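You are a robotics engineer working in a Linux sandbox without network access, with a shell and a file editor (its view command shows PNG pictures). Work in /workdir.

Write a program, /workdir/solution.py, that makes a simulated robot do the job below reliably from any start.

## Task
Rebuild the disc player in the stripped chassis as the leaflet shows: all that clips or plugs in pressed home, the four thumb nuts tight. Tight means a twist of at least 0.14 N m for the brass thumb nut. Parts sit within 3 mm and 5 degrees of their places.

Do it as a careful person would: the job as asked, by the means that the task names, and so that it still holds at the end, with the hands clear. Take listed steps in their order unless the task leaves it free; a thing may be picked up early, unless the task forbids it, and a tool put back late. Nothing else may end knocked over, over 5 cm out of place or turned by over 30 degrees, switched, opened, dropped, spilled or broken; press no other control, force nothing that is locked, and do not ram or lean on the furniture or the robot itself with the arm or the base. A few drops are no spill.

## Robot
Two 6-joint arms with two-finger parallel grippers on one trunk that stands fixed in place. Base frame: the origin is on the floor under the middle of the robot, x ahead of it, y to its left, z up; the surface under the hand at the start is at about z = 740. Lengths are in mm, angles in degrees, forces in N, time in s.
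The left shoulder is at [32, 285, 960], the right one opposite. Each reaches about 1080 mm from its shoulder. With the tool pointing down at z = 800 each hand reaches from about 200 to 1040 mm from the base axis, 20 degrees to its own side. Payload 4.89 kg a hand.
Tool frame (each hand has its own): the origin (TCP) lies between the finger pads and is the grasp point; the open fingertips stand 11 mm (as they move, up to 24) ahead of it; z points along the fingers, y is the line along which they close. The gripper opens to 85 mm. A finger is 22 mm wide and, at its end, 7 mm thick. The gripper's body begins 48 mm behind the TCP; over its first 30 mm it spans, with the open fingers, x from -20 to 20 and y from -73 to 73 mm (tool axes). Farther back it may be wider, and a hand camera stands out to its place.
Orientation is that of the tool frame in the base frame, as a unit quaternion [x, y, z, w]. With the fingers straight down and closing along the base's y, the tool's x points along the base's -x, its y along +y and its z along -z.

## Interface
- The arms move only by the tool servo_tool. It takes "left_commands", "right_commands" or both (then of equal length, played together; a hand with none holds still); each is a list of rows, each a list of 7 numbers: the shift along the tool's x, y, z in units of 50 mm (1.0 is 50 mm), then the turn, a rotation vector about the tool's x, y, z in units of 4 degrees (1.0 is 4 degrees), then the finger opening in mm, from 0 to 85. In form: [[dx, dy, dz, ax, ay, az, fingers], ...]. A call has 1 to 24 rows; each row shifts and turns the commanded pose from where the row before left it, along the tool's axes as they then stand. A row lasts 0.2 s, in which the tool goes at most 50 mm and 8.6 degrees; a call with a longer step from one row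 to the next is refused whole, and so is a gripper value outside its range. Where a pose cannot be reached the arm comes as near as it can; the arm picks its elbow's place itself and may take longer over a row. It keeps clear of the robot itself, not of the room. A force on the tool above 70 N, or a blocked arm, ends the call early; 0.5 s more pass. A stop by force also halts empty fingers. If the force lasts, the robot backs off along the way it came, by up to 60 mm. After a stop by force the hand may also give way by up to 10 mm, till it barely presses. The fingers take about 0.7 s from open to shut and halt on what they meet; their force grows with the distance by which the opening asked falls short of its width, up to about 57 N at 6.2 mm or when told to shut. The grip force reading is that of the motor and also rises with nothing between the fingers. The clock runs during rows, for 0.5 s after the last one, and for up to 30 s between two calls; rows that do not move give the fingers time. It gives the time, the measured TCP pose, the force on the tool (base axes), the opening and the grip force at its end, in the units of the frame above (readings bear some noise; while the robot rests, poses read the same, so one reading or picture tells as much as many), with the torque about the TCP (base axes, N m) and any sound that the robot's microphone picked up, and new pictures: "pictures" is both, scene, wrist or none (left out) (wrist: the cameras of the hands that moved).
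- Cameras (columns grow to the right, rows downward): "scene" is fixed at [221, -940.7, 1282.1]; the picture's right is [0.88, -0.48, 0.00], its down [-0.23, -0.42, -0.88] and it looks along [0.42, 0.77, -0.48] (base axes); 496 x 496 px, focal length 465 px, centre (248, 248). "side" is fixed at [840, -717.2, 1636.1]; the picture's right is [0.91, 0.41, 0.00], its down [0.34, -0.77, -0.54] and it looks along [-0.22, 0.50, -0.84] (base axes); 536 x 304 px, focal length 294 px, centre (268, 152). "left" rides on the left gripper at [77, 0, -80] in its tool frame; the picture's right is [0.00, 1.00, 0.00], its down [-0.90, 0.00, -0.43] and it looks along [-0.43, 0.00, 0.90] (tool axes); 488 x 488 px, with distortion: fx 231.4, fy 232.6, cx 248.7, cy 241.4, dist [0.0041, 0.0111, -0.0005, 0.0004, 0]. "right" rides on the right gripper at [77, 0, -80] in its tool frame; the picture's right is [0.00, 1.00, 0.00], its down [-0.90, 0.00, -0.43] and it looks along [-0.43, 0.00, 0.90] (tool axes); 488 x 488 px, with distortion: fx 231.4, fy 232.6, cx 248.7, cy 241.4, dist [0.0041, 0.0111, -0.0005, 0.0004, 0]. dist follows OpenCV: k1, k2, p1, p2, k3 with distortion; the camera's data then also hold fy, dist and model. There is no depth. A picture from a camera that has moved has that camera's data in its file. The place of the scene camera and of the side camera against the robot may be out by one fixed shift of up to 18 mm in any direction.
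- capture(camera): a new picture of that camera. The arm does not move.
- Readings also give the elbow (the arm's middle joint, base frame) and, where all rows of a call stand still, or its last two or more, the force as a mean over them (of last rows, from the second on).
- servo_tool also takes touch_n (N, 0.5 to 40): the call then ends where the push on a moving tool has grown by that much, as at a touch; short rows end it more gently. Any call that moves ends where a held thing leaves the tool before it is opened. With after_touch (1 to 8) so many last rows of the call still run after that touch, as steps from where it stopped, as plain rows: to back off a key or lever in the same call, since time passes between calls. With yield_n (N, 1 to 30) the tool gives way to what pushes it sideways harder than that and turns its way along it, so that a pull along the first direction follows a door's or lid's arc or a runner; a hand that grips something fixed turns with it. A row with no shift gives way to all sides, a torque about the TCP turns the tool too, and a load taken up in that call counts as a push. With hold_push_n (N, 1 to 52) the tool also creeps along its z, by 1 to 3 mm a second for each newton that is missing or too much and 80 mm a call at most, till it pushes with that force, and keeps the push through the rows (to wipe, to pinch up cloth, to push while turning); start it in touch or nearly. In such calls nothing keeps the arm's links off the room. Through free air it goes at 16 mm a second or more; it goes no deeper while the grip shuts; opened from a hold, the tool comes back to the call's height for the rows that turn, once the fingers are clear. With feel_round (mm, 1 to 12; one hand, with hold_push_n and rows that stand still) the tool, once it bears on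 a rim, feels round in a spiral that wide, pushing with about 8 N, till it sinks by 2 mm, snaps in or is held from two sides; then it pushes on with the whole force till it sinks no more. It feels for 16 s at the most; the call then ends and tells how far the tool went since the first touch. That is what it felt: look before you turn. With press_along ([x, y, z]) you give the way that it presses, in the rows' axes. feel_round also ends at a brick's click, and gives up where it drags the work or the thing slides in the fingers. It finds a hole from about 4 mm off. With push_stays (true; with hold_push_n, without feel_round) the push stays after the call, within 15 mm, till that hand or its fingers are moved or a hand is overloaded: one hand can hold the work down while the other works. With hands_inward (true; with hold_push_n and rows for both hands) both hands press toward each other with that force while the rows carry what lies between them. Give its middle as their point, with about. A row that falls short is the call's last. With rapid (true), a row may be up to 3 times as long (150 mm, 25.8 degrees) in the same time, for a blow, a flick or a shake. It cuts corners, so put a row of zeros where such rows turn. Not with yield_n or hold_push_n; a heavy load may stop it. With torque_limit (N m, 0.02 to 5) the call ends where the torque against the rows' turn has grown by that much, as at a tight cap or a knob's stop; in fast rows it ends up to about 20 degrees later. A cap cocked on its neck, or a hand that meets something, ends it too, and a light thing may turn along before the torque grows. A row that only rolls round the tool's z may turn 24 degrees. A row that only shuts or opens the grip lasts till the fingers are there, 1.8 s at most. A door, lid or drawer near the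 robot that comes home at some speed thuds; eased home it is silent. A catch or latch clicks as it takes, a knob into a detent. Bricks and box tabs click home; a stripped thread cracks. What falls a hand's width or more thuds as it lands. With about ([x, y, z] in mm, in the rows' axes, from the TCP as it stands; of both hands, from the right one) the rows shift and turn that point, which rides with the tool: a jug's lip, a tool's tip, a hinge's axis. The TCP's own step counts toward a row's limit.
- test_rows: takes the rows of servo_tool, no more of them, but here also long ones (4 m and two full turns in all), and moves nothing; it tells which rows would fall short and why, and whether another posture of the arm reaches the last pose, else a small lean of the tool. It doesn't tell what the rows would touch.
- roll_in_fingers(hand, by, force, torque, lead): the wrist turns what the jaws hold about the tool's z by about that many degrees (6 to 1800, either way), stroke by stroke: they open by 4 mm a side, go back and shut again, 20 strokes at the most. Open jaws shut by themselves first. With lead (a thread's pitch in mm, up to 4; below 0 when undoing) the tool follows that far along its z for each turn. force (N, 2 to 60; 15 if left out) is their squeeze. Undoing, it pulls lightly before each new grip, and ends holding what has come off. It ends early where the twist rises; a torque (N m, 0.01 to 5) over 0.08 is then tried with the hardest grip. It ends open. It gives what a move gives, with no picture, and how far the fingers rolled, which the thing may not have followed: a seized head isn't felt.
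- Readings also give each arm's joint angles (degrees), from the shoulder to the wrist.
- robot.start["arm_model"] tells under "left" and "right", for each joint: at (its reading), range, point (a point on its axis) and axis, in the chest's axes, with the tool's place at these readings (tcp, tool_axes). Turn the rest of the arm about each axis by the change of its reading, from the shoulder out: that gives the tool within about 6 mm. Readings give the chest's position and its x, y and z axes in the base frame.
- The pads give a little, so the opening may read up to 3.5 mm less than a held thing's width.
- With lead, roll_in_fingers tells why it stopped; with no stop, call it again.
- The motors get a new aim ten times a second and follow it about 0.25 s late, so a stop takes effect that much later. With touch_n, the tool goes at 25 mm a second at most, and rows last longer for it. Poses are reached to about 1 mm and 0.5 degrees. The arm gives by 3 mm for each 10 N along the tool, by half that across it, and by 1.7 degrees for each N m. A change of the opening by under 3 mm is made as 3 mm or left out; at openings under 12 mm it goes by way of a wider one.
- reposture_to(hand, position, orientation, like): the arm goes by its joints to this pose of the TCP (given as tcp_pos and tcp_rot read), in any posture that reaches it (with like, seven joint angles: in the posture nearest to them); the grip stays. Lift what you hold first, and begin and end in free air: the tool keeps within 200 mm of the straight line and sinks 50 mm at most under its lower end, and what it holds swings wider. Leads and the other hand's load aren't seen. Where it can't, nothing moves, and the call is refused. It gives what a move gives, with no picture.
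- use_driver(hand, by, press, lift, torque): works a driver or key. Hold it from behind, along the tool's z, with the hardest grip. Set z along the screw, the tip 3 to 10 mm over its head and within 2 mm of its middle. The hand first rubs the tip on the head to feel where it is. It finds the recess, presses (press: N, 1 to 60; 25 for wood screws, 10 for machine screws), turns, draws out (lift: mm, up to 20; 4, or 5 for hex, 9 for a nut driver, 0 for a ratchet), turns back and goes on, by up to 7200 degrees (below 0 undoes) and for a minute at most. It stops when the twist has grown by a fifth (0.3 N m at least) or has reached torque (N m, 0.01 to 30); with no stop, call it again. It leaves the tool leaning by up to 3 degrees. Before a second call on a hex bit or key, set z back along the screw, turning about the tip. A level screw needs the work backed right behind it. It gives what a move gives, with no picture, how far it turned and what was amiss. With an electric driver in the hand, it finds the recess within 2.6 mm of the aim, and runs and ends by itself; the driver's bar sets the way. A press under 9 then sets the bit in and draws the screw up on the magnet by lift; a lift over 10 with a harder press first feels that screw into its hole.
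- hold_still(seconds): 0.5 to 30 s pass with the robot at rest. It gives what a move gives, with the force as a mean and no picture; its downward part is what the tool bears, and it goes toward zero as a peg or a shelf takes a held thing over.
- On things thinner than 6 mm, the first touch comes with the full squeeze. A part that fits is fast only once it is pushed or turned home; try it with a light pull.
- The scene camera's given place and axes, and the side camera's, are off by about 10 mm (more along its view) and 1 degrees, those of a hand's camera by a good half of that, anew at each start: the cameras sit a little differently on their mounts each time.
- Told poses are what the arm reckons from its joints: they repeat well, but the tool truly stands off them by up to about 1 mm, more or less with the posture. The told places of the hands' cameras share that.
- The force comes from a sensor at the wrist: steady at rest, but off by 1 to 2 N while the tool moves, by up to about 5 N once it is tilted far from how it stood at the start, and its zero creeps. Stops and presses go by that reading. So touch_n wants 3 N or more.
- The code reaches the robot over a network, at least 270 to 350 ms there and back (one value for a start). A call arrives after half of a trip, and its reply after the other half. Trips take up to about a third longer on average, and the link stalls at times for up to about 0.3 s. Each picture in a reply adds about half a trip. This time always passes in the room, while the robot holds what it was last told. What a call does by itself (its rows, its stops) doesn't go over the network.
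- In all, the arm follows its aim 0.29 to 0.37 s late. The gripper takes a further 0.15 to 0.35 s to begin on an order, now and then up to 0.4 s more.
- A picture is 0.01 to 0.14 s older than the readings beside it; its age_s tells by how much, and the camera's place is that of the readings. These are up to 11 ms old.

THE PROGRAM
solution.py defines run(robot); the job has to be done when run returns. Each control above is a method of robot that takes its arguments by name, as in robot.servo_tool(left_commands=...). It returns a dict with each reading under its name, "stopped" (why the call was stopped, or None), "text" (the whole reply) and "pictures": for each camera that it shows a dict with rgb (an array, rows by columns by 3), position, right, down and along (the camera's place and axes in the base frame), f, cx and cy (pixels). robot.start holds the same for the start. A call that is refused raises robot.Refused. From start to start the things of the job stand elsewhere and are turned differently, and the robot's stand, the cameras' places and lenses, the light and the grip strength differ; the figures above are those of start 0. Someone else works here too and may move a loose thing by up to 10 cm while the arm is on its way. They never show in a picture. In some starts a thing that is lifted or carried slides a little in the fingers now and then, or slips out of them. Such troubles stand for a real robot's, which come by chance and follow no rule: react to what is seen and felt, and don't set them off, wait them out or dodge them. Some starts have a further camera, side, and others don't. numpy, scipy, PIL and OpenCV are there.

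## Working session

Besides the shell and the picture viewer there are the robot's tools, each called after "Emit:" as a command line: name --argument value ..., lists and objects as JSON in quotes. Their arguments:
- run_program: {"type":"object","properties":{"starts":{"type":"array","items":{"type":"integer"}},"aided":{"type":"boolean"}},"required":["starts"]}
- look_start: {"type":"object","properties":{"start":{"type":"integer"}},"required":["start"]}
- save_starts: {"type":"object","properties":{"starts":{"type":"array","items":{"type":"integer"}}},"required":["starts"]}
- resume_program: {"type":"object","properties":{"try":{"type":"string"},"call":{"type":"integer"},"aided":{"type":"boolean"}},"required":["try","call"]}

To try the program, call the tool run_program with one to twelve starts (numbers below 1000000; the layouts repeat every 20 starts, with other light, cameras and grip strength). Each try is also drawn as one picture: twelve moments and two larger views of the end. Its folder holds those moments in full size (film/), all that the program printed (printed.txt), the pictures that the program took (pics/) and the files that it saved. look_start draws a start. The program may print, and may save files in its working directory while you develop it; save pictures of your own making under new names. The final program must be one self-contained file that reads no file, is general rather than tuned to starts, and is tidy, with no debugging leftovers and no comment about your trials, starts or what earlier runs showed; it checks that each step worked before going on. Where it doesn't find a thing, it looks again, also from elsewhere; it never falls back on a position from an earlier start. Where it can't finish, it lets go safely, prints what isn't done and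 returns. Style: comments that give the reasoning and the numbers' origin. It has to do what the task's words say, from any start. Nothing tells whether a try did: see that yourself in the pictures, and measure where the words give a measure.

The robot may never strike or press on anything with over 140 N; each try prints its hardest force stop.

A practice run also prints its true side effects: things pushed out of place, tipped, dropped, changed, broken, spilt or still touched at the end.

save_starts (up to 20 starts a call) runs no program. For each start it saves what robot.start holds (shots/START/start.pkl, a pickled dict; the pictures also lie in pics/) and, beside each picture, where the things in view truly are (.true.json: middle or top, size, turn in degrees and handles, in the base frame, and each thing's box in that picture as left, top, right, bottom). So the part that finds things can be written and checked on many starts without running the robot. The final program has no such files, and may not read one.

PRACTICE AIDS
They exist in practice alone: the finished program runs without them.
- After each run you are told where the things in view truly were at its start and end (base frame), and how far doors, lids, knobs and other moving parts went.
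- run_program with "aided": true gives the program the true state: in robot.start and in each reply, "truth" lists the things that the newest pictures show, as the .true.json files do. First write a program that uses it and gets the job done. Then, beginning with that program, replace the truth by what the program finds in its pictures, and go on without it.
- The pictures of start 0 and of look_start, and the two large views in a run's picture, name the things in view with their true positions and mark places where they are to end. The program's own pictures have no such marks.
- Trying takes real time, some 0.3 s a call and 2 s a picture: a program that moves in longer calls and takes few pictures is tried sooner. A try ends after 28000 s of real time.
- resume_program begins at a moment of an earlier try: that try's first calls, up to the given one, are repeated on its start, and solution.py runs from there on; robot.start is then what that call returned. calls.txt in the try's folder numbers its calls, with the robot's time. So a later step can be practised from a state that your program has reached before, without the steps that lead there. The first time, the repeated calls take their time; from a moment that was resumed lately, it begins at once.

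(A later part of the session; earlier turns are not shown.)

```bash
cd /workdir; cat src/f_workplace.py src/g_looking.py src/h_handling.py
```

```text
# ---------------------------------------------------------------------------------------------
# The workplace as the program knows it, and ways through it
# ---------------------------------------------------------------------------------------------

CRUISE = 80  # height of the lowest point on long ways: the finished player is 65 mm high


@dataclass(eq=False)
class Part:
    kind: Kind
    place: object = None  # its pose; None while it has not been found
    home: bool = False


def gap(tool, opening, things, limit, load=None):
    """The room left round the hand and its load (solid, pose in the tool), up to limit."""
    moving = [(hand(round(opening)), tool)] + ([(load[0], tool @ load[1])] if load else [])
    for one, other in itertools.product(moving, things):
        limit = clearance(one, other, limit)
        if limit < -2:
            break
    return limit


class Workplace:
    def __init__(self):
        # The frame is where the chassis stood at first; the chassis itself is loose and may shift.
        self.frame = self.chassis = shift(650, 0, BENCH + MAT_THICKNESS)  # until it has been seen
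        self.leaflet = LEAFLET_PLACE
        self.parts = [Part(KINDS[step.name]) for step in STEPS]

    def fixtures(self):
        return ([(solid, self.frame) for solid in (GROUND, HOLDERS, FURNITURE)]
                + [(CHASSIS, self.chassis), (LEAFLET, self.frame @ self.leaflet)])

    def move_chassis(self, place):
        for part in self.parts:
            if part.home:
                part.place = place @ inverse(self.chassis) @ part.place
        self.chassis = place

    def things(self, but=()):
        return self.fixtures() + [(part.kind.solid, part.place) for part in self.parts
                                  if part.place is not None and part not in but]

    def free_spot(self, side, but):
        """The point on one half of the mat that has the most room round it."""
        spots = apply(self.frame, [(x, side * y, 12) for x in range(-70, 161, 15) for y in range(240, 391, 15)])
        room = np.min([solid.distance(apply(inverse(place), spots)) for solid, place in self.things(but)[1:]], axis=0)
        return spots[np.argmax(np.minimum(room, 90) - np.abs(spots[:, 0] - 650) / 20)] - 12 * Z

    def reaches(self, arm, tool):
        """Whether the arm gets to this pose with its links clear of the furniture."""
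        joints = arm.joints(tool)
        if joints is None:
            return False
        balls = arm.chain(joints)[1]
        return not any((solid.distance(apply(inverse(place), balls[:, :3])) < balls[:, 3] + 8).any()
                       for solid, place in self.fixtures())

    def free(self, arm, tool, opening, things, room, load=None):
        """Whether the arm gets to this pose with so much room round the hand and its load."""
        return self.reaches(arm, tool) and gap(tool, opening, things, room, load) >= room

    def aloft(self, arm, tool, load, height):
        """The pose lifted till all of hand and load is this far over the mat."""
        moving = [(hand(40), tool)] + ([(load[0], tool @ load[1])] if load else [])
        lowest = min(apply(place, solid.creases(3)[0])[:, 2].min() for solid, place in moving)
        lifted = moved(tool, Z * max(0, self.frame[2, 3] + height - lowest))
        inward = unit((arm.root - tool[:3, 3]) * (1, 1, 0))
        for back in (0, 30, 60):  # far out, the arm has to draw in to get up
            if arm.joints(moved(lifted, inward * back)) is not None:
                return moved(lifted, inward * back)
        return lifted

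    def route(self, arm, start, goal, *conditions):
        """Poses that lead from start to goal in free air, or None. Near the shelf the arm may
        have to go round by the middle of its half of the mat."""
        way = self.leg(arm, start, goal, *conditions)
        if way is None:
            hub = self.frame @ shift(40, arm.sign * 220, 190) @ DOWN
            there = self.leg(arm, start, hub, *conditions)
            on = there and self.leg(arm, hub, goal, *conditions)
            way = on and there + on
        return way

    def leg(self, arm, start, goal, opening, things, load=None):
        """Up, over and down. The middle part runs evenly in the joints, which keeps it inside
        their ranges."""
        near = apart(start, goal)[0] < 130
        for height, room in [(0, 12)] * int(near) + [(CRUISE, 2), (CRUISE + 70, 2)]:
            up, over = (self.aloft(arm, end, load, height) for end in (start, goal))
            ends = arm.joints(up), arm.joints(over)
            if ends[0] is None or ends[1] is None:
                continue
            count = int(max(apart(up, over)[0] / 42, np.abs(ends[1] - ends[0]).max() / 7.5)) + 1
            middle = [arm.chain(joints)[0] for joints in np.linspace(*ends, count + 1)[1:-1]]
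            halves = [a @ twist(step_of(inverse(a) @ b) * share) for a, b in ((start, up), (over, goal))
                      for share in (0.3, 0.6, 1.0) if apart(a, b)[0] > 1]
            if all(self.free(arm, each, opening, things, room, load) for each in halves + middle):
                # The arm lags its aim by about 0.3 s; a second row at a corner keeps it square.
                return ([up, up] * int(apart(start, up)[0] > 1) + middle
                        + [over, over] * int(apart(over, goal)[0] > 1) + [goal])
        return None
# ---------------------------------------------------------------------------------------------
# Looking round: the chassis, the cameras' seats and the loose parts
# ---------------------------------------------------------------------------------------------

# Where loose parts are looked for, in the player's frame: left of the chassis, right, behind.
AREAS = {1: ((-340, 130), (300, 530)), -1: ((-340, -530), (300, -130)), 0: ((90, -280), (240, 320))}


class Looking:
    def __init__(self, robot):
        self.robot, self.room = robot, Workplace()
        self.arms = {arm.sign: arm for arm in (Arm(robot, "left"), Arm(robot, "right"))}
        self.active = None

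    def travel(self, arm, goal, jaw=None, load=None, but=(), look=False):
        """Takes an arm to a pose through free air. Only one arm at a time is over the bench."""
        if self.active not in (None, arm):
            self.park(self.active)
        self.active = arm
        opening = arm.opening if jaw is None else jaw
        way = self.room.route(arm, arm.aim, goal, min(opening, 85), self.room.things(but), load)
        if way is None:
            raise Trouble("no free way for the arm")
        if not arm.move(way, jaw, stride=30 if load else 48, rest=1, look=look):
            raise Trouble("the arm was stopped on its way")

    def park(self, arm):
        self.active = None
        self.travel(arm, shift(400, arm.sign * 330, 1000) @ DOWN)
        self.active = None

    def look_from(self, arm, camera, yaw=0, tilt=12, jaw=85):
        """A view with the camera at or near this point of the player's frame, or None.

        The camera looks 25 degrees toward the fingers, so a tool tilted by 12 degrees sees what
        lies under it best; where that is too far out, the tool leans the other way."""
        frame, things = self.room.frame, self.room.things()
        options = itertools.product((0, -12, -24, -36), (0, -30, -60, -90, 30), (0, -30, -60, -90))
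        for lean, dx, dy in sorted(options, key=lambda each: np.hypot(*each[1:]) - 2 * each[0]):
            tool = frame @ turn(Z, yaw) @ turn(Y, tilt + lean) @ DOWN
            spot = apply(frame, np.add(camera, (dx, arm.sign * dy, 0)))
            tool = moved(tool, spot - (tool @ arm.eye.on_tool)[:3, 3])
            if self.room.free(arm, tool, jaw, things, 8) and self.room.route(arm, arm.aim, tool, 85, things):
                self.travel(arm, tool, jaw, look=True)
                return arm.view()
        return None

    def get_bearings(self, arm):
        """Finds the chassis and corrects the arm's camera by it. Returns the views taken."""
        views = [View(self.robot.start["pictures"][arm.side], arm.eye, self.robot.start[arm.side + "_opening"])]
        for x, y in ((590, 60), (500, 0), (680, 0), (590, 200)):
            self.travel(arm, shift(x, arm.sign * y, 1040) @ DOWN, 85, look=True)
            views.append(arm.view())
            find_fingers(arm.eye, views[-2:])
            frame, worth = find_chassis(views[-1:])
            if worth > 0.24:  # a chassis scores over 0.3
                break
        else:
            raise Trouble("the chassis was not found")
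        self.room.frame = self.room.chassis = frame
        for camera, yaw, tilt, jaw in (((-90, 20), 0, 0, 60), ((-20, 160), -75, 0, 25),
                                       ((0, -30), 75, 0, 85), ((-140, 120), 0, -12, 85)):
            views.append(self.look_from(arm, (camera[0], arm.sign * camera[1], 200), arm.sign * yaw, tilt, jaw))
        views = [view for view in views[1:] if view]
        self.room.frame = self.room.chassis = calibrate(arm.eye, views, frame)[0]
        find_cast(arm.eye, views, self.room.frame)
        return views

    def sweep(self, arm, height=220, offset=0):
        """Views that show each spot on an arm's side of the bench from two places or more."""
        stations = [(-240, 270), (-100, 270), (40, 270), (110, 120 + 40 * arm.sign), (180, 270),
                    (180, 400), (40, 400), (-100, 400), (-240, 400)]
        views = [self.look_from(arm, (x + offset, arm.sign * (y - offset), height)) for x, y in stations]
        return [view for view in views if view]

    def find(self, parts, views, area):
        """Looks for these parts in an area of the player's frame, and notes those that show."""
        room = self.room
        relief = Relief(views, room.frame, area, [(CHASSIS, room.chassis), (LEAFLET, room.frame @ room.leaflet)])
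        for kind in KINDS.values():
            wanted = [part for part in parts if part.kind is kind and part.place is None]
            things = [each for each in room.things() if each[0] not in (GROUND, FURNITURE)]
            for part, place in zip(wanted, search(kind, len(wanted), relief, views, things) if wanted else ()):
                part.place = place

    def look_round(self, parts, spot):
        """Looks for these parts within 130 mm of a point: a thing is moved by 100 mm at most."""
        x, y, _ = apply(inverse(self.room.frame), spot)
        arm = self.arms[1 if y > 0 else -1]
        views = [self.look_from(arm, (x + dx, y + dy, 200)) for dx, dy in ((-70, -60), (-70, 60), (50, 60), (50, -60))]
        self.find(parts, [view for view in views if view], ((x - 130, y - 130), (x + 130, y + 130)))

    def look_again(self, parts, height):
        """Looks for these parts all over the bench, from other places than the survey's."""
        for side, arm in self.arms.items():
            if any(part.place is None for part in parts):
                self.find(parts, self.sweep(arm, height, 35), AREAS[side])
        for y in (130, -90):
            if any(part.place is None for part in parts):
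                self.look_round(parts, apply(self.room.frame, (130, y, 0)))

    def survey(self):
        self.park(self.arms[-1])
        over, swept = [], {}
        for side, arm in self.arms.items():
            over += self.get_bearings(arm)
            swept[side] = self.sweep(arm)
        room = self.room
        swept[0] = over + [view for side in self.arms for view in swept[side]
                           if apply(inverse(room.frame), view.camera[:3, 3]) @ (1, -side / 2, 0) > -130]
        worth, leaflet = find_leaflet(swept[0], room.frame)
        if worth > 0.4:
            room.leaflet = inverse(room.frame) @ leaflet
        for side in (0, 1, -1):
            self.find([part for part in room.parts if part.kind.side == side], swept[side], AREAS[side])
        for side in (1, -1):
            if any(part.place is None for part in room.parts):
                self.find(room.parts, swept[side], AREAS[side])
# ---------------------------------------------------------------------------------------------
# Taking parts up and putting them down
# ---------------------------------------------------------------------------------------------

STEEPEST = -np.cos(np.radians(62))  # the tool leans no farther from straight down


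@dataclass(eq=False)
class Goal:
    place: np.ndarray
    cost: float
    kind: str  # "seat", "holder" or "mat"


@dataclass(eq=False)
class Plan:
    cost: float
    part: Part
    arm: Arm
    grip: Grip
    start: np.ndarray  # the part's pose, as the twin or spin that the grip is meant for
    opening: float  # of the fingers as they come down
    goal: Goal
    hold: object = None  # the part's pose in the tool, while it is held


def back(tool, distance):
    return tool @ shift(0, 0, -distance)


class Handling(Looking):
    def strain(self, arm, tool):
        """A cost for the arm's posture: a turned wrist, a stretched elbow, a reach across."""
        joints = arm.joints(tool)
        if joints is None or arm.joints(back(tool, 45)) is None:
            return np.inf
        across_middle = -arm.sign * apply(inverse(self.room.frame), tool[:3, 3])[1]
        return ((joints[5] / 130) ** 2 + (max(0, 45 - joints[2]) / 25) ** 2
                + max(0, across_middle - 60) / 60 + (angle(tool[:3, 2], -Z) / 50) ** 2)

    def clears_ground(self, tool, opening):
        """The fingertips may brush the ground, but must miss the mat's edge."""
        return gap(moved(tool, 1.7 * Z), opening, [(GROUND, self.room.frame)], 1) >= 1

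    def room_to_open(self, arm, tool, width, things, slacks):
        """The best opening for fingers that come to or leave this pose, and a cost for how
        tight it is there; each slack is a gap between a pad and the part."""
        best = np.inf, None
        if not all(self.room.reaches(arm, back(tool, distance)) for distance in (30, 0)):
            return best
        for slack in slacks:
            opening = min(width + 2 * slack, 85)
            least = 4 if self.clears_ground(tool, opening) else 0
            for distance in (0, 12, 30):
                least = gap(back(tool, distance), opening, things[1:], least) if least > 0 else least
            if least > 0:
                best = min(best, (2 / (least + 0.5) + 2 / slack - 0.7, opening))
            if least >= 4:
                break
        return best

    def plan(self, part, goals, shunned=(), shallower=0):
        """The cheapest way to take a part up and let it go at one of the goals, or None.
        Tool poses like the shunned ones have failed before, and cost more."""
        kind, things, best = part.kind, self.room.things(but=[part]), None
        starts, ways = kind.spun(part.place, 15, self.room.frame[:3, 0]), []
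        for grip in (replace(grip, tool=back(grip.tool, shallower)) for grip in kind.grips):
            wanted = [goal for goal in goals if (grip.seats or goal.kind == "mat")
                      and (goal.place @ grip.tool)[2, 2] < STEEPEST]
            upright = [start for start in starts if wanted and (start @ grip.tool)[2, 2] < STEEPEST
                       and all(self.clears_ground(start @ grip.tool, grip.width + more) for more in (0, 5))]
            for arm in self.arms.values():
                takes = [(self.strain(arm, start @ grip.tool) + grip.cost, start) for start in upright]
                takes = [(cost + sum(2 * (apart(start @ grip.tool, each)[1] < 20) for each in shunned), start)
                         for cost, start in takes if cost < np.inf]
                ends = sorted(((goal.cost + self.strain(arm, goal.place @ grip.tool), goal)
                               for goal in wanted if takes), key=first)
                ways += [(cost + ends[0][0], cost, arm, grip, start, ends) for cost, start in takes]
        leaving = {}
        for bound, cost, arm, grip, start, ends in sorted(ways, key=first):
            if bound >= (best.cost if best else np.inf):
                break
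            tight, opening = self.room_to_open(arm, start @ grip.tool, grip.width, things, (6, 4, 2.5))
            for end, goal in ends:
                if cost + tight + end >= (best.cost if best else np.inf):
                    break
                if (arm, grip, goal) not in leaving:
                    tool = moved(goal.place @ grip.tool, grip.short * Z)
                    leaving[arm, grip, goal] = self.room_to_open(arm, tool, grip.width, things, (2,))[0]
                total = cost + tight + end + leaving[arm, grip, goal]
                if total < (best.cost if best else np.inf):
                    best = Plan(total, part, arm, grip, start, opening, goal)
        return best

    def resting_places(self, part):
        """Goals for a part that cannot go from where it lies to its seat: upright, which for
        the tuner is in its holder, or failing that any way up on a free piece of the mat."""
        kind, goals = part.kind, []
        if kind.solid is TUNER:
            goals += [Goal(self.room.frame @ TUNER_HOLDER @ each, 0, "holder") for each in (LEVEL, HALF_TURN)]
        for side, (k, (rest, _)) in itertools.product(self.arms, enumerate(kind.rests)):
            if k or kind.solid not in (TUNER, DISPLAY):  # these two cannot stand by themselves
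                lying = rest @ pose(-kind.solid.centre)
                lying = moved(lying, -Z * apply(lying, kind.solid.creases(3)[0])[:, 2].min())
                spot = pose(self.room.free_spot(side, but=[part]))
                goals += [Goal(spot @ turn(Z, yaw) @ each, 6 if k else 0, "mat") for yaw in range(0, 360, 30)
                          for each in (kind.spun(lying, 90) if k else [lying])]
        return goals

    def close_views(self, arm, tool):
        """Two views of a grip's place, taken with the hand turned as for the grip: the arm's own
        errors are then the same in the pictures as in the grip."""
        things, views = self.room.things(), []
        for offsets in ([(-60, 0, -55), (0, 55, -50), (0, -55, -50), (-30, 0, -70), (0, 0, -80)],
                        [(0, 0, -30), (0, 0, -40)]):
            for spot, jaw in ((tool @ shift(*offset), jaw) for jaw in (85, 45) for offset in offsets):
                if self.room.free(arm, spot, jaw, things, 5) and self.room.route(arm, arm.aim, spot, jaw, things):
                    self.travel(arm, spot, jaw, look=True)
                    views.append(arm.view())
                    break
        if not views:
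            raise Trouble("there is no place to look from")
        return views

    def close_look(self, plan):
        """Measures the part's pose from near by. Tells whether the plan still suits it."""
        part, kind = plan.part, plan.part.kind
        views = self.close_views(plan.arm, plan.start @ plan.grip.tool)
        others, lean = self.room.things(but=[part])[1:], min(4, 150 / kind.solid.extent)
        tries = []
        for k, place in enumerate(kind.mistakes(part.place)):
            for reach in (12, 5):
                freedom = leeway(upright_at(kind.solid, place), (1.5, 1.5, 1), [lean] * 3)
                place, worth = fit(kind.solid, place, views, freedom, others, reach)
            tries.append((worth + 0.3 * likeness(kind.solid, place, views, others) - 0.04 * bool(k), place))
        score, place = max(tries, key=first)
        if score < 0.3:
            raise Lost("it is not where it was")
        distance, degrees = kind.apart(place, part.place)
        part.place = kind.settled(place)
        plan.start = kind.nearest(part.place, plan.start)
        return distance < 4 and degrees < 10

    def take(self, plan):
        """Comes down on the part, shuts the fingers and lifts it."""
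        arm, grip = plan.arm, plan.grip
        tool = plan.start @ grip.tool
        arm.move([back(tool, 25)], plan.opening, rest=2)
        if not arm.move([tool], stride=5, touch_n=6) and apart(arm.tool, tool)[0] > 2.5:
            raise Lost("the fingers met something")
        arm.settle(tool, (1.2, 1.2, 0.7))
        hold = inverse(arm.tool) @ plan.start
        arm.move([], 0, rest=3)
        # The pads give by up to 3.5 mm, and a damper by 3 mm more.
        if not max(grip.width - 6.5, 1.5) < arm.opening < grip.width + 1.5:
            arm.move([], plan.opening, rest=1)
            raise Lost("the fingers did not close on it")
        # The pads draw the part to the middle between them.
        plan.hold = shift(0, -(hold @ grip.tool)[1, 3], 0) @ hold
        if not arm.move([moved(arm.aim, 20 * Z)], stride=5, touch_n=25):
            raise Trouble("it does not come free")

    def see_held(self, plan, view):
        """Corrects the held part's pose in the tool by a picture. It may have slid between the
        pads, and turned about the line between them."""
        solid, tries = plan.part.kind.solid, []
        pinch = inverse(plan.hold) @ shift(0, 0, fingertip(plan.arm.opening) - 5)
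        for shifts, turns, reach, doubt in (((0.5, 0.2, 0.3), (0.2, 1, 0.7), 8, 0), ((2, 0.2, 3), (0.2, 5, 0.7), 28, 0.05)):
            place, worth = fit(solid, view.tool @ plan.hold, [view], leeway(pinch, shifts, turns), (), reach)
            tries.append((worth - doubt, place))
        plan.hold = inverse(view.tool) @ max(tries, key=first)[1]

    def bring_over(self, plan, place, height):
        """Carries the part to a height over a pose. Returns a view from there."""
        self.travel(plan.arm, moved(place, height * Z) @ inverse(plan.hold),
                    load=(plan.part.kind.solid, plan.hold), but=[plan.part], look=True)
        view = plan.arm.view()
        self.see_held(plan, view)
        return view

    def put_down(self, plan, place, short):
        """Sets the part down at a pose; the fingers may meet the ground short of it."""
        arm = plan.arm
        self.bring_over(plan, place, short + 30)
        arm.move([moved(place, (short + 12) * Z) @ inverse(plan.hold)], stride=5, touch_n=6)
        arm.lower(18, 4)
        plan.part.place = place
        self.let_go(plan)

    def let_go(self, plan):
        plan.arm.move([], plan.grip.width + 4.5, rest=2)
        plan.hold = None
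        plan.arm.move([back(plan.arm.aim, 30)], stride=10, look=True)
```

```bash
cd /workdir; cat src/i_fitting.py src/j_job.py dev/x_job.py dev/harness.py dev/sm.py dev/lg.sh
```

```text
# ---------------------------------------------------------------------------------------------
# Putting parts in
# ---------------------------------------------------------------------------------------------

TIGHT = 0.2  # N m: the task's 0.14 and a margin for the wrist sensor's noise
PITCH = 0.8  # the studs are M5


class Fitting(Handling):
    def carrier(self, step):
        return next((part for part in self.room.parts if part.kind.name == step.carrier), None)

    def seat(self, step):
        carrier = self.carrier(step)
        return (carrier.place if carrier else self.room.chassis) @ pose(step.seat)

    def see_seat(self, step, view, others):
        """Corrects the poses of the chassis and of the part's carrier by a view from over the seat."""
        room, carrier = self.room, self.carrier(step)
        things = [each for each in others if each[0] not in (GROUND, CHASSIS)]
        for shifts, turns, reach in (((1, 1, 0.3), 0.2, 8), ((5, 5, 0.3), 1, 24)):
            place, worth = fit(CHASSIS, room.chassis, [view], leeway(LEVEL, shifts, (0.02, 0.02, turns)), things, reach)
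            if worth > 0.3:
                break
        else:
            raise Trouble("the chassis is not where it was")
        room.move_chassis(place)
        if carrier:
            carrier.place, _ = fit(carrier.kind.solid, carrier.place, [view], leeway(LEVEL, (0.5, 0.5, 0.3), (0.02, 0.02, 0.15)),
                                   [each for each in others[1:] if each[0] is not carrier.kind.solid], 6)

    def line_up(self, step, plan):
        """Brings a held part just over its seat or holder. Returns the tool's pose with the part in it."""
        arm, kind, goal = plan.arm, plan.part.kind, plan.goal
        view = self.bring_over(plan, goal.place, kind.entry + 14)
        if goal.kind == "seat":
            turned = inverse(self.seat(step)) @ goal.place
            self.see_seat(step, view, self.room.things(but=[plan.part]) + [(kind.solid, view.tool @ plan.hold)])
            goal.place = self.seat(step) @ turned
        seated = kind.nearest(goal.place, arm.tool @ plan.hold) @ inverse(plan.hold)
        over = moved(seated, Z * (kind.entry + 2.5))
        arm.move([over], stride=5, touch_n=6)
        arm.settle(over, (0.4, 0.4, 1.5))
        return seated

    def sink(self, arm, seated, rest, end):
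        """Lowers a held part toward end over its seat, feeling for the way in. Tells whether it
        got down to about rest over its seat."""
        for k in range(5):
            if k % 2:
                arm.push(10, feel_round=3)
            else:
                arm.lower(arm.tool[2, 3] - seated[2, 3] - end)
            if arm.tool[2, 3] - seated[2, 3] < rest + 2:
                return True
        return False

    def insert(self, step, plan):
        """Takes the held part down to its clips, its thread or its seat. Returns the tool's pose
        with the part right home."""
        arm, short = plan.arm, plan.grip.short
        rest = max(short, plan.part.kind.catch * (plan.goal.kind == "seat"))
        for _ in range(3):
            seated = self.line_up(step, plan)
            if self.sink(arm, seated, rest, short - 2 if short else -4):
                return seated
            arm.move([moved(arm.aim, Z * (seated[2, 3] + plan.part.kind.entry + 14 - arm.tool[2, 3]))], stride=8)
        raise Trouble("it does not go in")

    def press(self, arm, forces, lowest):
        """Raises the push step by step until a clip snaps: the jolt that follows is about twice
        the push. Gives up where the tool sinks below lowest, as when the fingers slide."""
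        snaps = arm.snaps
        for force in forces:
            arm.push(force)
            if arm.snaps > snaps or arm.tool[2, 3] < lowest or arm.reply["stopped"]:
                break

    def press_top(self, arm, part, forces):
        """Presses on a part with the tips of the shut fingers, then draws back to look."""
        things = self.room.things(but=[part])
        tools = [part.place @ grip.tool for grip in grips(*part.kind.top, 0)]
        tool = min(tools, key=lambda each: self.strain(arm, each) + apart(each, arm.aim)[1] / 90 - gap(each, 0, things, 2))
        over = moved(tool, Z * (part.kind.catch + 7))
        self.travel(arm, moved(over, 12 * Z), 0)
        arm.move([over], stride=5, touch_n=5)
        arm.settle(over, (0.8, 0.8, 2))
        arm.lower(part.kind.catch + 10)
        self.press(arm, forces, tool[2, 3] - 2)
        arm.move([moved(arm.aim, 10 * Z)])
        arm.move([moved(arm.aim, 20 * Z)], 50, rest=1, look=True)

    def see_seated(self, arm, part, seat, up):
        """How far over its seat the newest view shows a part, which may be as much as up."""
        kind, others, view = part.kind, self.room.things(but=[part])[1:], arm.view()
        tries = []
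        for height in np.arange(0, up + 1, 3.0):
            freedom = leeway(upright_at(kind.solid, seat), (1, 1, 1.5), [min(2, 60 / kind.solid.extent)] * 3)
            tries.append(fit(kind.solid, moved(seat, height * Z), [view], freedom, others, 10)[::-1])
        worth, place = max(tries, key=first)
        offset = apply(place, kind.solid.centre) - apply(seat, kind.solid.centre)
        if worth < 0.25 or np.linalg.norm(offset[:2]) > 3:
            raise Lost("it does not show at its seat")
        return offset[2]

    def screw_on(self, plan, seated):
        """Runs a nut down its stud. It is tight when a further try at the full twist hardly turns it."""
        arm = plan.arm
        for _ in range(8):
            tight, degrees = arm.roll(1800, TIGHT, PITCH)
            plan.hold = None
            if (tight and degrees < 15) or arm.tool[2, 3] < seated[2, 3] - 2.5:
                break
        arm.move([back(arm.aim, 30)], stride=10, look=True)
        return tight

    def put_in(self, step, plan):
        """Seats the held part, and presses or screws it home."""
        arm, part, kind, snaps = plan.arm, plan.part, plan.part.kind, plan.arm.snaps
        seated = self.insert(step, plan)
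        part.place = seat = seated @ plan.hold
        if kind.solid is NUT:
            fast = self.screw_on(plan, seated)
            part.home = self.see_seated(arm, part, seat, kind.catch) < 2 and fast
            if not part.home:
                raise Stuck("it did not come tight on its seat")
            return
        if not plan.grip.short and arm.snaps == snaps:
            # Over about 40 N the fingers slide; what merely drops in gets one light push.
            self.press(arm, range(10, 35, 6) if kind.catch else [10], seated[2, 3] - 1.5)
        self.let_go(plan)
        for _ in range(3):
            height = self.see_seated(arm, part, seat, max(kind.catch, plan.grip.short))
            part.home = height < 2 and (arm.snaps > snaps or not kind.catch)
            if part.home or not kind.top:
                break
            self.press_top(arm, part, range(8 if plan.grip.short else 28, 53, 4) if kind.catch else [10, 20])
        if not part.home:
            part.place = moved(seat, height * Z)
            raise Trouble("it did not go home")
# ---------------------------------------------------------------------------------------------
# The job
# ---------------------------------------------------------------------------------------------

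class Job(Fitting):
    plan_in_hand = None

    def choose(self, step, shunned):
        """The best next move for a step: a part of its kind to the seat, or else to a place
        from which it can get there."""
        kind = KINDS[step.name]
        loose = [part for part in self.room.parts if part.kind is kind and not part.home and part.place is not None]
        seats = [Goal(place, 0, "seat") for place in kind.spun(self.seat(step), 30)
                 if kind.solid is not FUSE or place[2, 2] > 0.99]
        for goals, shallower in [(seats, 0), (None, 0), (None, 1.5), (None, 3)]:
            plans = [self.plan(part, goals or self.resting_places(part), shunned, shallower) for part in loose]
            plans = [plan for plan in plans if plan]
            if plans:
                return min(plans, key=lambda plan: plan.cost)
        return None

    def move_part(self, step, plan):
        self.take(plan)
        if plan.goal.kind == "mat":
            self.put_down(plan, plan.goal.place, plan.grip.short)
        elif plan.goal.kind == "holder":
            plan.part.place = self.insert(step, plan) @ plan.hold
            self.let_go(plan)
        else:
            self.put_in(step, plan)

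    def recover(self, plan, trouble):
        """Frees the hand after a failed move, and finds out where the part is now."""
        arm, part = plan.arm, plan.part
        if plan.hold is not None and not isinstance(trouble, Lost):
            try:
                self.draw_back(arm)
                self.put_down(plan, plan.start, 0)
                return
            except Lost as again:
                trouble = again
        spot = apply(part.place if plan.hold is None else arm.tool @ plan.hold, part.kind.solid.centre)
        plan.hold = None
        self.draw_back(arm)
        if isinstance(trouble, Lost):
            part.place = None
            self.look_round([part], spot)

    def draw_back(self, arm):
        """Takes the hand out of any tight place, by the way it came."""
        if arm is self.active and arm.tool[2, 3] < self.room.frame[2, 3] + 110:
            arm.move([back(arm.aim, 30)], stride=5, touch_n=20)

    def carry_out(self, step):
        """Tries a step until it is done. Turning a part over may take three moves by itself."""
        shunned, heights = [], [170, 260]
        for _ in range(14):
            plan = self.plan_in_hand = self.choose(step, shunned)
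            if plan is None:
                if not heights:
                    raise Stuck("it was not found, or cannot be taken as it lies")
                wanted = [part for part in self.room.parts if part.kind.name == step.name and not part.home]
                for part in wanted:
                    part.place = None
                self.look_again(wanted, heights.pop(0))
                continue
            try:
                if self.close_look(plan):
                    self.move_part(step, plan)
            except Trouble as trouble:
                print(f"{step.name}: {trouble}")
                shunned.append(plan.start @ plan.grip.tool)
                self.recover(plan, trouble)
            if plan.part.home:
                return
        raise Stuck("it failed too often")

    def work(self):
        self.survey()
        self.look_again(self.room.parts, 170)
        for step in STEPS:
            self.carry_out(step)

    def leave(self):
        """Sets down whatever is still held, and takes the hands away."""
        plan, arm = self.plan_in_hand, self.active
        if plan and plan.hold is not None:
            with contextlib.suppress(Trouble):
                arm.lower(max(arm.tool[2, 3] - BENCH, 1), 4)
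            self.let_go(plan)
        if arm:
            try:
                self.park(arm)
            except Trouble:
                arm.move([moved(arm.aim, 100 * Z)], stride=5, touch_n=15)


def run(robot):
    job = Job(robot)
    try:
        job.work()
    except (Trouble, Stuck, robot.Refused) as reason:
        print(f"Gave up: {reason}.")
    job.leave()
    left = [part.kind.name for part in job.room.parts if not part.home]
    print("Not done: " + ", ".join(left) if left else "The player is rebuilt.")
# the whole job with logging; RESUME = (checkpoint path, first step) to go on from a checkpoint
exec(open('/workdir/dev/harness.py').read())
import builtins
def print(*a,file=None,**k):
    builtins.print(*a,file=LOG,flush=True)
TN={'front panel':'black front panel','drive':'black disc drive','decoder board':'green decoder board','mains board':'brown mains board','display':'blue display board','clamp bridge':'grey clamp bridge','cooler':'finned cooler','switch':'mains switch block','tuner':'tuner module','thumb nut':'brass thumb nut','damper':'blue rubber damper','fuse':'white ceramic fuse'}
def true_at(job,part):
    c=apply(part.place,part.kind.solid.centre);ts=[t for t in job.robot.last if t['name']==TN[part.kind.name] and 'centre' in t]
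    if not ts: return ''
    t=min(ts,key=lambda t:np.linalg.norm(np.array(t['centre'])-c));return 'truth-belief '+r1(np.array(t['centre'])-c)
def wrap_after(cls,name,after):
    f=getattr(cls,name)
    def g(self,*a,**k):
        r=f(self,*a,**k);after(self,r,*a,**k);return r
    setattr(cls,name,g)
def where(job,part): return r1(apply(inverse(job.room.frame)@part.place,part.kind.solid.centre))+' z'+r1((inverse(job.room.frame)@part.place)[:3,2])
wrap_after(Job,'choose',lambda j,p,s,*a:log('PLAN',s.name,p and f'{p.cost:.1f} {p.arm.side} open {p.opening} grip {gname(p)} -> {p.goal.kind} from {where(j,p.part)}'))
wrap_after(Job,'close_look',lambda j,r,p:log('   seen',r,where(j,p.part),true_at(j,p.part)))
def rel(arm,tool,t=''): log('     off seat',t,r1(arm.tool[:3,3]-tool[:3,3]),r1(step_of(arm.tool@inverse(tool))[3:]))
wrap_after(Job,'line_up',lambda j,r,s,p:rel(p.arm,r,'hover'))
wrap_after(Job,'sink',lambda j,r,arm,seated,*a:rel(arm,seated,f'sunk {r}'))
wrap_after(Job,'see_seated',lambda j,r,arm,part,*a:log(f'   seated {r:.1f}',true_at(j,part)))
wrap_after(Job,'survey',lambda j,r:(log('frame',r1(j.room.frame[:3,3])),parts(j)))
wrap_after(Job,'look_round',lambda j,r,ps,spot:log('   look_round',[p.place is not None and where(j,p) for p in ps if not p.home]))
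wrap_after(Job,'look_again',lambda j,r,ps,h:log('   look_again',[(p.kind.name,p.place is not None) for p in ps if p.place is None]))
_co=Job.carry_out
def co(self,step):
    k=next(i for i,s in enumerate(STEPS) if s is step);save(self,f'step {k} {step.name}');SHOW[0]=1;_co(self,step)
Job.carry_out=co
RESUME=None
def run(robot):
    if RESUME: job=load(Job,robot,RESUME[0])
    else: px=Proxy(robot);job=px.job=Job(px)
    try:
        if RESUME:
            for step in STEPS[RESUME[1]:RESUME[2]]: job.carry_out(step)
        else: job.work()
    except Exception: log('GAVE UP',traceback.format_exc())
    save(job,'end');job.leave()
    left=[p.kind.name for p in job.room.parts if not p.home];log('RESULT',left);builtins.print('left',len(left),left[:1])
# development only: logs calls and fits, saves checkpoints
exec(open('/workdir/dev/all.py').read())
import re,traceback,copy
VERBOSE=[0];LOG=open('log.txt','w');T0=time.time();NAMES={id(v):k for k,v in list(globals().items()) if isinstance(v,Solid)}
def log(*a): print(*a,file=LOG,flush=True)
def r1(x,n=1): return str(np.round(np.asarray(x,float),n).tolist()).replace(' ','')
class Proxy:
    def __init__(s,robot,n=0): s.r=robot;s.n=n;s.start=robot.start;s.Refused=robot.Refused;s.job=None;s.truth={};s.last=[];s.jaw=0
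    def __getattr__(s,name):
        f=getattr(s.r,name)
        def g(**k):
            s.n+=1
            try: r=f(**k)
            except Exception as e: log(s.n,name,'REFUSED',e);raise
            s.last=r.get('truth') or s.last
            h=k.get('hand') or ('left' if 'left_commands' in k else 'right' if 'right_commands' in k else None)
            if h and (VERBOSE[0] or r['stopped'] or 'heard' in r['text'] or len(k)>2 or name!='servo_tool' or 'reach' in r['text'] or abs(k[h+'_commands'][-1][6]-s.jaw)>1):
                s.jaw=k[h+'_commands'][-1][6] if name=='servo_tool' else -9
                rows=k.get(h+'_commands');o={a:b for a,b in k.items() if a not in(h+'_commands','pictures','hand','press_along')}
                txt=' | '.join(l for l in r['text'].split('\n') if not re.match(r'(t|left[_ ][\w \']*|right[_ ][\w \']*|chest \w+|picture.*|truth|stops so far|hardest press[^:]*):',l) and l.strip())
                F=s.job.room.frame if s.job else np.eye(4)
                log(f"  {s.n} t{r['t']:.0f} {h[0]}",name if not rows else f'{len(rows)}r j{rows[-1][6]:.0f}',o or '','@',r1(apply(inverse(F),r[h+'_tcp_pos'])),'F',r1(r[h+'_contact_force']),'M',r1(r[h+'_moment'],2),'o',r[h+'_opening'],r[h+'_finger_force'],re.sub(r'stopped in row (\d+) \(\w+ hand\):',r'r\1',txt)[:500].replace('the force on the tool changed by as much as was asked; the commanded pose now lies on the row\'s line, as far along as the tool got','TOUCH'))
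            return r
        return g
_fit=fit;SHOW=[0];NPIC=[0]
def fit(solid,place,views,freedom,things=(),reach=12):
    p,w=_fit(solid,place,views,freedom,things,reach)
    if SHOW[0]:
        NPIC[0]+=1;c=pose(solid.centre)
        log(f'    fit#{NPIC[0]}',NAMES.get(id(solid)),len(views),'v d',r1(apply(p,solid.centre)-apply(place,solid.centre),2),r1(step_of(p@inverse(place))[3:]),f'w {w:.2f}')
        pickle.dump((NAMES.get(id(solid)),place,p,freedom,[(NAMES.get(id(a)),b) for a,b in things],[dict(vars(v),smooth=None,eye=vars(v.eye).copy(),rgb=cv2.imencode('.png',v.rgb)[1]) for v in views]),open(f'fit{NPIC[0]}.pkl','wb'))
    return p,w
def quiet(f):
    def g(*a,**k):
        old=SHOW[0];SHOW[0]=0
        try: return f(*a,**k)
        finally: SHOW[0]=old
    return g
search=quiet(search);find_chassis=quiet(find_chassis);find_leaflet=quiet(find_leaflet)
def save(job,tag):
    n=job.robot.n
    st=dict(n=n,frame=job.room.frame,chassis=job.room.chassis,leaflet=job.room.leaflet,parts=[(p.place,p.home) for p in job.room.parts],active=job.active and job.active.sign,
      arms={s:dict(eye=vars(a.eye).copy(),aim=a.aim,jaw=a.jaw,root=a.root,limits=a.limits) for s,a in job.arms.items()},model=job.robot.start['arm_model'],extra={k:v for k,v in vars(job).items() if k not in('robot','room','arms','active')} and None)
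    pickle.dump(st,open(f'ck{n}.pkl','wb'));log('CHECKPOINT',n,tag,f'real {time.time()-T0:.0f} cpu {time.process_time():.0f}')
def load(cls,robot,path):
    st=pickle.load(open(path,'rb'));px=Proxy(robot,st['n']);px.start=dict(robot.start);px.start['arm_model']=st['model']
    fake=dict(position=[0,0,0],right=[1,0,0],down=[0,1,0],along=[0,0,1]);px.start['pictures']=dict(left=fake,right=fake)
    job=cls(px);px.job=job;job.room.frame=st['frame'];job.room.chassis=st.get('chassis',st['frame']);job.room.leaflet=st['leaflet'];job.active=job.arms.get(st['active'])
    for p,(a,b) in zip(job.room.parts,st['parts']): p.place,p.home=a,b
    for s,a in job.arms.items():
        d=st['arms'][s];vars(a.eye).update(d['eye']);a.aim=d['aim'] if apart(d['aim'],a.tool)[0]<3 else a.tool;a.jaw=d['jaw']
    return job
def parts(job):
    for p in job.room.parts: log('   ',p.kind.name,p.place is not None and (r1(apply(inverse(job.room.frame)@p.place,p.kind.solid.centre)),'tilt',round(angle(p.place[:3,2],Z))),p.home)
def traced(cls,name,check=False):
    f=getattr(cls,name)
    def g(self,*a,**k):
        if check: save(self,name+' '+' '.join(str(getattr(getattr(x,'kind',x),'name',x))[:40] for x in a[:1]))
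        else: log('>',name,*[getattr(getattr(x,'kind',x),'name','') for x in a])
        try: return f(self,*a,**k)
        except Trouble as e:
            if not hasattr(e,'told'): log('! TROUBLE',name,e);e.told=1
            raise
    setattr(cls,name,g)
# python dev/sm.py RUN_DIR... : one line per step: plans, troubles, time
import sys,re
for d in sys.argv[1:]:
    L=open(f'/workdir/runs/{d}/log.txt').read().split('\n');out=[];real=''
    for i,l in enumerate(L):
        if l.startswith('CHECKPOINT'):
            w=l.split();real=' '.join(w[-4:])
            if w[2]=='step': out.append([f'{w[3]}{w[4][:4]}@{w[1]}'])
        elif not out: 
            if 'look_again' in l and 'False' in l: print('  ',l.strip())
        elif l.startswith('PLAN'): m=re.search(r'(\w)\w+ open \S+ grip (\S+) -> (\w)',l);out[-1].append(''.join(m.groups()) if m else 'NONE')
        elif re.match(r'[a-z][a-z ]+: ',l): out[-1].append('['+l.split(': ',1)[1][:28]+']')
        elif 'seen False' in l: out[-1].append('replan')
        elif 'sunk False' in l: out[-1].append('nosink')
        elif re.match(r'\w*(Error|Stuck|Trouble|Lost|Refused)\w*:',l): out[-1].append('!!'+l[:60])
        elif re.search(r'force on the tool (was|rose|went|above)|blocked|cracks|thud',l): out[-1].append('<'+(re.search(r'thud|crack|blocked',l) or ['force'])[0]+'>')
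    print(d,real,'|',' '.join(o[0]+':'+'>'.join(o[1:]) for o in out if len(o)>2 or 'ALL' in sys.argv),[l for l in L if l.startswith('RESULT')][0][:40] if any(l.startswith('RESULT') for l in L) else '')
#!/bin/bash
# dev/lg.sh RUN FROM_CALL [lines]
awk -v n=$2 'f==0 && ($1=="CHECKPOINT" && $2>=n || $1+0>=n && $2 ~ /^t/){f=1} f' /workdir/runs/$1/log.txt | head -${3:-30} | sed 's/ M \[[^]]*\]//; s/hardest press of base, trunk or arm so far: [0-9]* N//; s/the commanded pose now lies.*//' | cut -c1-${W:-210}
```

```bash
cd /workdir; cat src/c_vision.py
```

```text
# ---------------------------------------------------------------------------------------------
# Seeing: fitting the edges of a solid to the hand cameras' pictures
# ---------------------------------------------------------------------------------------------

class View:
    """One picture of a hand camera."""

    COARSE = 4  # pixels to a cell of the masks

    def __init__(self, picture, eye, opening):
        self.eye, self.opening = eye, opening
        self.focal = np.array([picture["f"], picture.get("fy", picture["f"])])
        self.centre = np.array([picture["cx"], picture["cy"]])
        self.dist = picture.get("dist", np.zeros(5))
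        self.told = told_place(picture)
        self.rgb = picture["rgb"]
        self.smooth = cv2.GaussianBlur(self.rgb.astype(np.uint16) * 256, (0, 0), 0.6)
        # Most of any picture is mat, bench or chassis, which are about equally bright.
        self.brightness = np.percentile(np.log(self.rgb[len(self.rgb) // 3::4, ::4] + 4.0).mean(2), 62)

    @property
    def camera(self):
        return self.told @ self.eye.mount

    @property
    def tool(self):
        return self.told @ inverse(self.eye.told)

    def hiders(self, things):
        """The hand and these things, in the camera's frame."""
        back = inverse(self.camera)
        return ([(hand(round(self.opening)), inverse(self.eye.on_tool))]
                + [(solid, back @ place) for solid, place in things])

    def edges(self, solid, place, things, reach):
        spacing = np.clip(round(solid.extent / 20) / 2 + 0.5, 1, 3)
        return Edges(self, solid, inverse(self.camera) @ place, self.hiders(things), reach, spacing)

    def project(self, points):
        """Pixels of points given in the camera's frame, by OpenCV's lens model."""
        depth = np.maximum(points[..., 2], 1e-3)
        x, y = np.clip(points[..., 0] / depth, -2, 2), np.clip(points[..., 1] / depth, -2, 2)
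        k1, k2, p1, p2, k3 = self.dist
        r = x * x + y * y
        scale = 1 + r * (k1 + r * (k2 + r * k3))
        return np.stack([x * scale + 2 * p1 * x * y + p2 * (r + 2 * x * x),
                         y * scale + p1 * (r + 2 * y * y) + 2 * p2 * x * y],
                        axis=-1) * self.focal + self.centre

    def inside(self, pixels, border=6):
        return ((pixels > border) & (pixels < np.array(self.rgb.shape[1::-1]) - border)).all(-1)

    def shows(self, points, hiders):
        """Which of these points, given in the camera's frame, are in the picture and not hidden."""
        keep = self.inside(self.project(points)) & (points[:, 2] > 20)
        keep[keep] = (first_hit(hiders, np.zeros(3), unit(points[keep]))
                      > np.linalg.norm(points[keep], axis=1) - 1.5)
        return keep

    def rays(self):
        """A ray in the camera's frame for every COARSE-th pixel."""
        pixels = np.dstack(np.meshgrid(*(np.arange(0.0, n, self.COARSE) for n in self.rgb.shape[1::-1])))
        flat = (pixels - self.centre) / self.focal
        for _ in range(3):
            rays = np.dstack([flat, np.ones(flat.shape[:2])])
            flat = flat + (pixels - self.project(rays)) / self.focal
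        return unit(rays)

    def bare(self, things):
        """A coarse mask of the pixels that show neither the hand nor one of these things."""
        rays = self.rays()
        free = np.isinf(first_hit(self.hiders(things), np.zeros(3), rays.reshape(-1, 3)))
        return cv2.erode(free.reshape(rays.shape[:2]).astype(np.float32), np.ones((2, 2)))

    def colours(self, pixels):
        return sample(self.smooth, pixels) / np.float32(256)

    def tones(self, points):
        """At points given in the camera's frame: brightness, red against blue and green against
        both, as logarithms and taken from the mat's, so that exposure and cast drop out."""
        mix = np.float32([[1 / 3, 1, -0.5], [1 / 3, 0, 1], [1 / 3, -1, -0.5]])
        return np.log(self.colours(self.project(points)) + 4) @ mix - np.float32([self.brightness, *self.eye.cast])


def told_place(picture):
    axes = np.column_stack([picture["right"], picture["down"], picture["along"]])
    return pose(picture["position"], Rotation.from_matrix(axes).as_matrix())


def sample(image, pixels):
    """Bilinear lookup of an array of pixels whose last axis is (column, row)."""
    grid = pixels.reshape(-1, pixels.shape[-2], 2).astype(np.float32)
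    found = cv2.remap(image, grid, None, cv2.INTER_LINEAR, borderMode=cv2.BORDER_REPLICATE)
    return found.reshape(pixels.shape[:-1] + image.shape[2:])


class Edges:
    """The edges that a solid should show in a view, and the contrast found across each.

    place is the solid's pose in the camera's frame; hiders are (solid, pose) in that frame too.
    strength[i, k] tells how much of an edge lies offsets[k] pixels beside point i, and
    slope[i] how far that point's image moves across the edge for each unit of a twist()."""

    def __init__(self, view, solid, place, hiders, reach, spacing):
        points, tangents = solid.outline(inverse(place)[:3, 3], spacing)
        seen = apply(place, points)
        keep = view.shows(seen, hiders)
        self.points, seen = points[keep], seen[keep]
        if not keep.any():
            return
        self.pixels = view.project(seen)
        motion = np.stack([view.project(seen + 0.01 * axis) - self.pixels
                           for axis in place[:3, :3].T], axis=1) / 0.01
        along = unit(np.einsum("nk,nkp->np", tangents[keep], motion))
        self.normals = along[:, ::-1] * (1, -1)
        push = np.einsum("nkp,np->nk", motion, self.normals)
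        self.slope = np.hstack([push, np.radians(np.cross(self.points, push))])
        # Colour profiles in half-pixel steps, on three lines side by side to tame the grain.
        steps = np.arange(-reach - 1, reach + 1.1, 0.5)
        self.offsets = steps[1:-1]
        lines = (self.pixels[:, None, None] + np.array([-1.3, 0, 1.3])[:, None, None]
                 * along[:, None, None] + steps[:, None] * self.normals[:, None, None])
        colour = view.colours(lines)
        profile = colour.mean(1)
        self.contrast = np.linalg.norm(profile[:, 2:] - profile[:, :-2], axis=2)
        askew = np.linalg.norm(colour[:, 2] - colour[:, 0], axis=2)[:, 1:-1] / 2.6
        # Saturating at about 10 levels a pixel keeps a glint from outvoting a faint true edge.
        clear = np.maximum(self.contrast - askew - 1.5, 0)
        self.strength = clear / (clear + 10)

    def __len__(self):
        return len(self.points)

    def nearest(self, expected, width):
        """For each point, the offset of the likeliest edge near the expected one, and a weight."""
        c = self.contrast
        peak = (c[:, 1:-1] >= c[:, :-2]) & (c[:, 1:-1] > c[:, 2:])
        bend = np.minimum(c[:, :-2] - 2 * c[:, 1:-1] + c[:, 2:], -1e-6)
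        where = self.offsets[1:-1] + 0.25 * np.clip((c[:, :-2] - c[:, 2:]) / bend, -1, 1)
        worth = peak * self.strength[:, 1:-1] / (1 + ((where - expected[:, None]) / width) ** 2) ** 2
        each, best = np.arange(len(c)), worth.argmax(1)
        return where[each, best], worth[each, best]


def best_step(sets, slopes, start):
    """The step, a few units from start at most, that lays the edges on the most contrast.

    A random search that narrows on its best tries, so that no single wrong edge can trap it."""
    strength, slope = np.vstack([edges.strength for edges in sets]), np.vstack(slopes)
    random = np.random.default_rng(0)
    few = random.permutation(len(slope))[:500]
    strength, slope = strength[few], slope[few]
    ridge = strength - cv2.blur(strength, (17, 1), borderType=cv2.BORDER_REFLECT)
    mean, root = np.zeros(len(start)), np.eye(len(start))
    best = mean
    for count, soften in ((2500, 2.5), (800, 2.0), (600, 1.5), (400, 1.0)):
        table = np.pad(cv2.GaussianBlur(ridge, (13, 1), soften), ((0, 0), (1, 1)))
        tries = np.vstack([best, mean + random.normal(size=(count, len(start))) @ root.T])
        column = np.rint(2 * tries @ slope.T).astype(int) + table.shape[1] // 2
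        score = table[np.arange(len(slope)), np.clip(column, 0, table.shape[1] - 1)].mean(1)
        score -= 0.002 * ((tries - start) ** 2).sum(1)
        top = tries[np.argsort(-score)[:20]]
        best, mean = top[0], top[:8].mean(0)
        root = np.linalg.cholesky(np.cov(top.T) + 0.001 * np.eye(len(start)))
    return best


def refine_step(sets, slopes, start, width):
    """Robust least squares on the nearest edges; a unit away from start costs as much as a
    pixel's miss at one point."""
    slope, step = np.vstack(slopes), np.zeros(len(start))
    for narrowing in (1.5, 1.2, 1.0, 1.0):
        found = [edges.nearest(each @ step, width * narrowing) for edges, each in zip(sets, slopes)]
        offset, weight = (np.concatenate(column) for column in zip(*found))
        step = np.linalg.solve((slope.T * weight) @ slope + np.eye(len(start)),
                               (slope.T * weight) @ offset + start)
    return step


def leeway(frame, shifts, turns):
    """How far a thing may be off, along and about a frame's axes, as steps in the thing's own."""
    return adjoint(frame) * np.r_[shifts, turns]


def fit(solid, place, views, freedom, things=(), reach=12):
    """The solid's pose that best suits the views, and how well it does (0 to 1).

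    freedom is a leeway() round place; reach is how many pixels off the first guess may be."""
    total, sets = np.zeros(6), []
    for reach, width in [(reach, None)] * (reach > 5) + [(5, 2.0), (4, 1.2), (4, 0.8)]:
        sets = [edges for edges in (view.edges(solid, place, things, reach) for view in views) if len(edges)]
        if sum(map(len, sets)) < 12:
            return place, 0.0
        slopes = [edges.slope @ freedom for edges in sets]
        step = refine_step(sets, slopes, -total, width) if width else best_step(sets, slopes, -total)
        total, place = total + step, place @ twist(freedom @ step)
    return place, np.concatenate([edges.nearest(each @ step, 1.2)[1] for edges, each in zip(sets, slopes)]).mean()


def find_fingers(eye, views):
    """A first correction of the camera's seat, which may be out by 20 mm along its view."""
    tries = []
    for along in (0, -9, 9, -18, 18):
        eye.mount = shift(0, 0, along)
        tries.append((calibrate(eye, views)[1], eye.mount))
    eye.mount = max(tries, key=lambda each: each[0])[1]


def calibrate(eye, views, frame=None):
    """Corrects the camera's seat by its own fingers and, if its pose is roughly given, by the
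    chassis. Returns the chassis's pose and the fit's worth.

    The fingers fix where the camera sits; the chassis, seen from several sides, how it is turned."""
    freedom = np.diag([5, 5, 5] + [0.05 if frame is None else 0.5] * 3 + [3, 3, 2, 0.02, 0.02, 0.6])
    total = np.zeros(12)
    rough = [(28, None), (10, None)] if frame is None else [(10, None)]
    for reach, width in rough + [(5, 2.0), (4, 1.2), (4, 0.8), (4, 0.8)]:
        sets, slopes = [], []
        for view in views:
            place = inverse(eye.on_tool)
            seen = [(Edges(view, pads(view.opening), place, [], reach, 1), place, 0)]
            if frame is not None:
                seen.append((view.edges(CHASSIS, frame, (), reach), inverse(view.camera) @ frame, 1))
            for edges, place, moves in seen:
                if len(edges):
                    sets.append(edges)
                    slopes.append(np.c_[-edges.slope @ adjoint(inverse(place)), moves * edges.slope] @ freedom)
        if width:
            step = refine_step(sets, slopes, -total, width)
        else:  # the rough search moves one thing only: the camera, or else the chassis
            step, free = np.zeros(12), slice(0, 3) if frame is None else slice(6, 12)
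            step[free] = best_step(sets, [each[:, free] for each in slopes], -total[free])
        total += step
        eye.mount = eye.mount @ twist((freedom @ step)[:6])
        frame = None if frame is None else frame @ twist((freedom @ step)[6:])
    return frame, np.concatenate([edges.nearest(each @ step, 1.2)[1] for edges, each in zip(sets, slopes)]).mean()


def find_cast(eye, views, frame):
    """Sets the camera's colour cast to the tone of the mat, wherever these views show it."""
    spots = apply(frame, np.c_[np.random.default_rng(0).uniform(*MAT, (2000, 2)), np.zeros(2000)])
    tones = []
    for view in views:
        seen = apply(inverse(view.camera), spots)
        seen = seen[view.shows(seen, view.hiders([(CHASSIS, frame)]))]
        tones.extend(view.tones(seen) if len(seen) else [])
    eye.cast = eye.cast + np.median(tones, axis=0)[1:]


def find_leaflet(views, frame):
    """The leaflet stands behind the mat; it is wanted only so as to keep clear of it."""
    tries = []
    for x, y in itertools.product((215, 235), (0, -25, 25)):
        place = frame @ shift(x, y, -3) @ turn(Y, 30)
        for reach in (20, 8):
            place, worth = fit(SHEET, place, views, leeway(LEVEL, (5, 7, 2), (0.1, 1, 0.5)), [(CHASSIS, frame)], reach)
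        tries.append((worth, place))
        if worth > 0.5:
            break
    return max(tries, key=lambda each: each[0])
```

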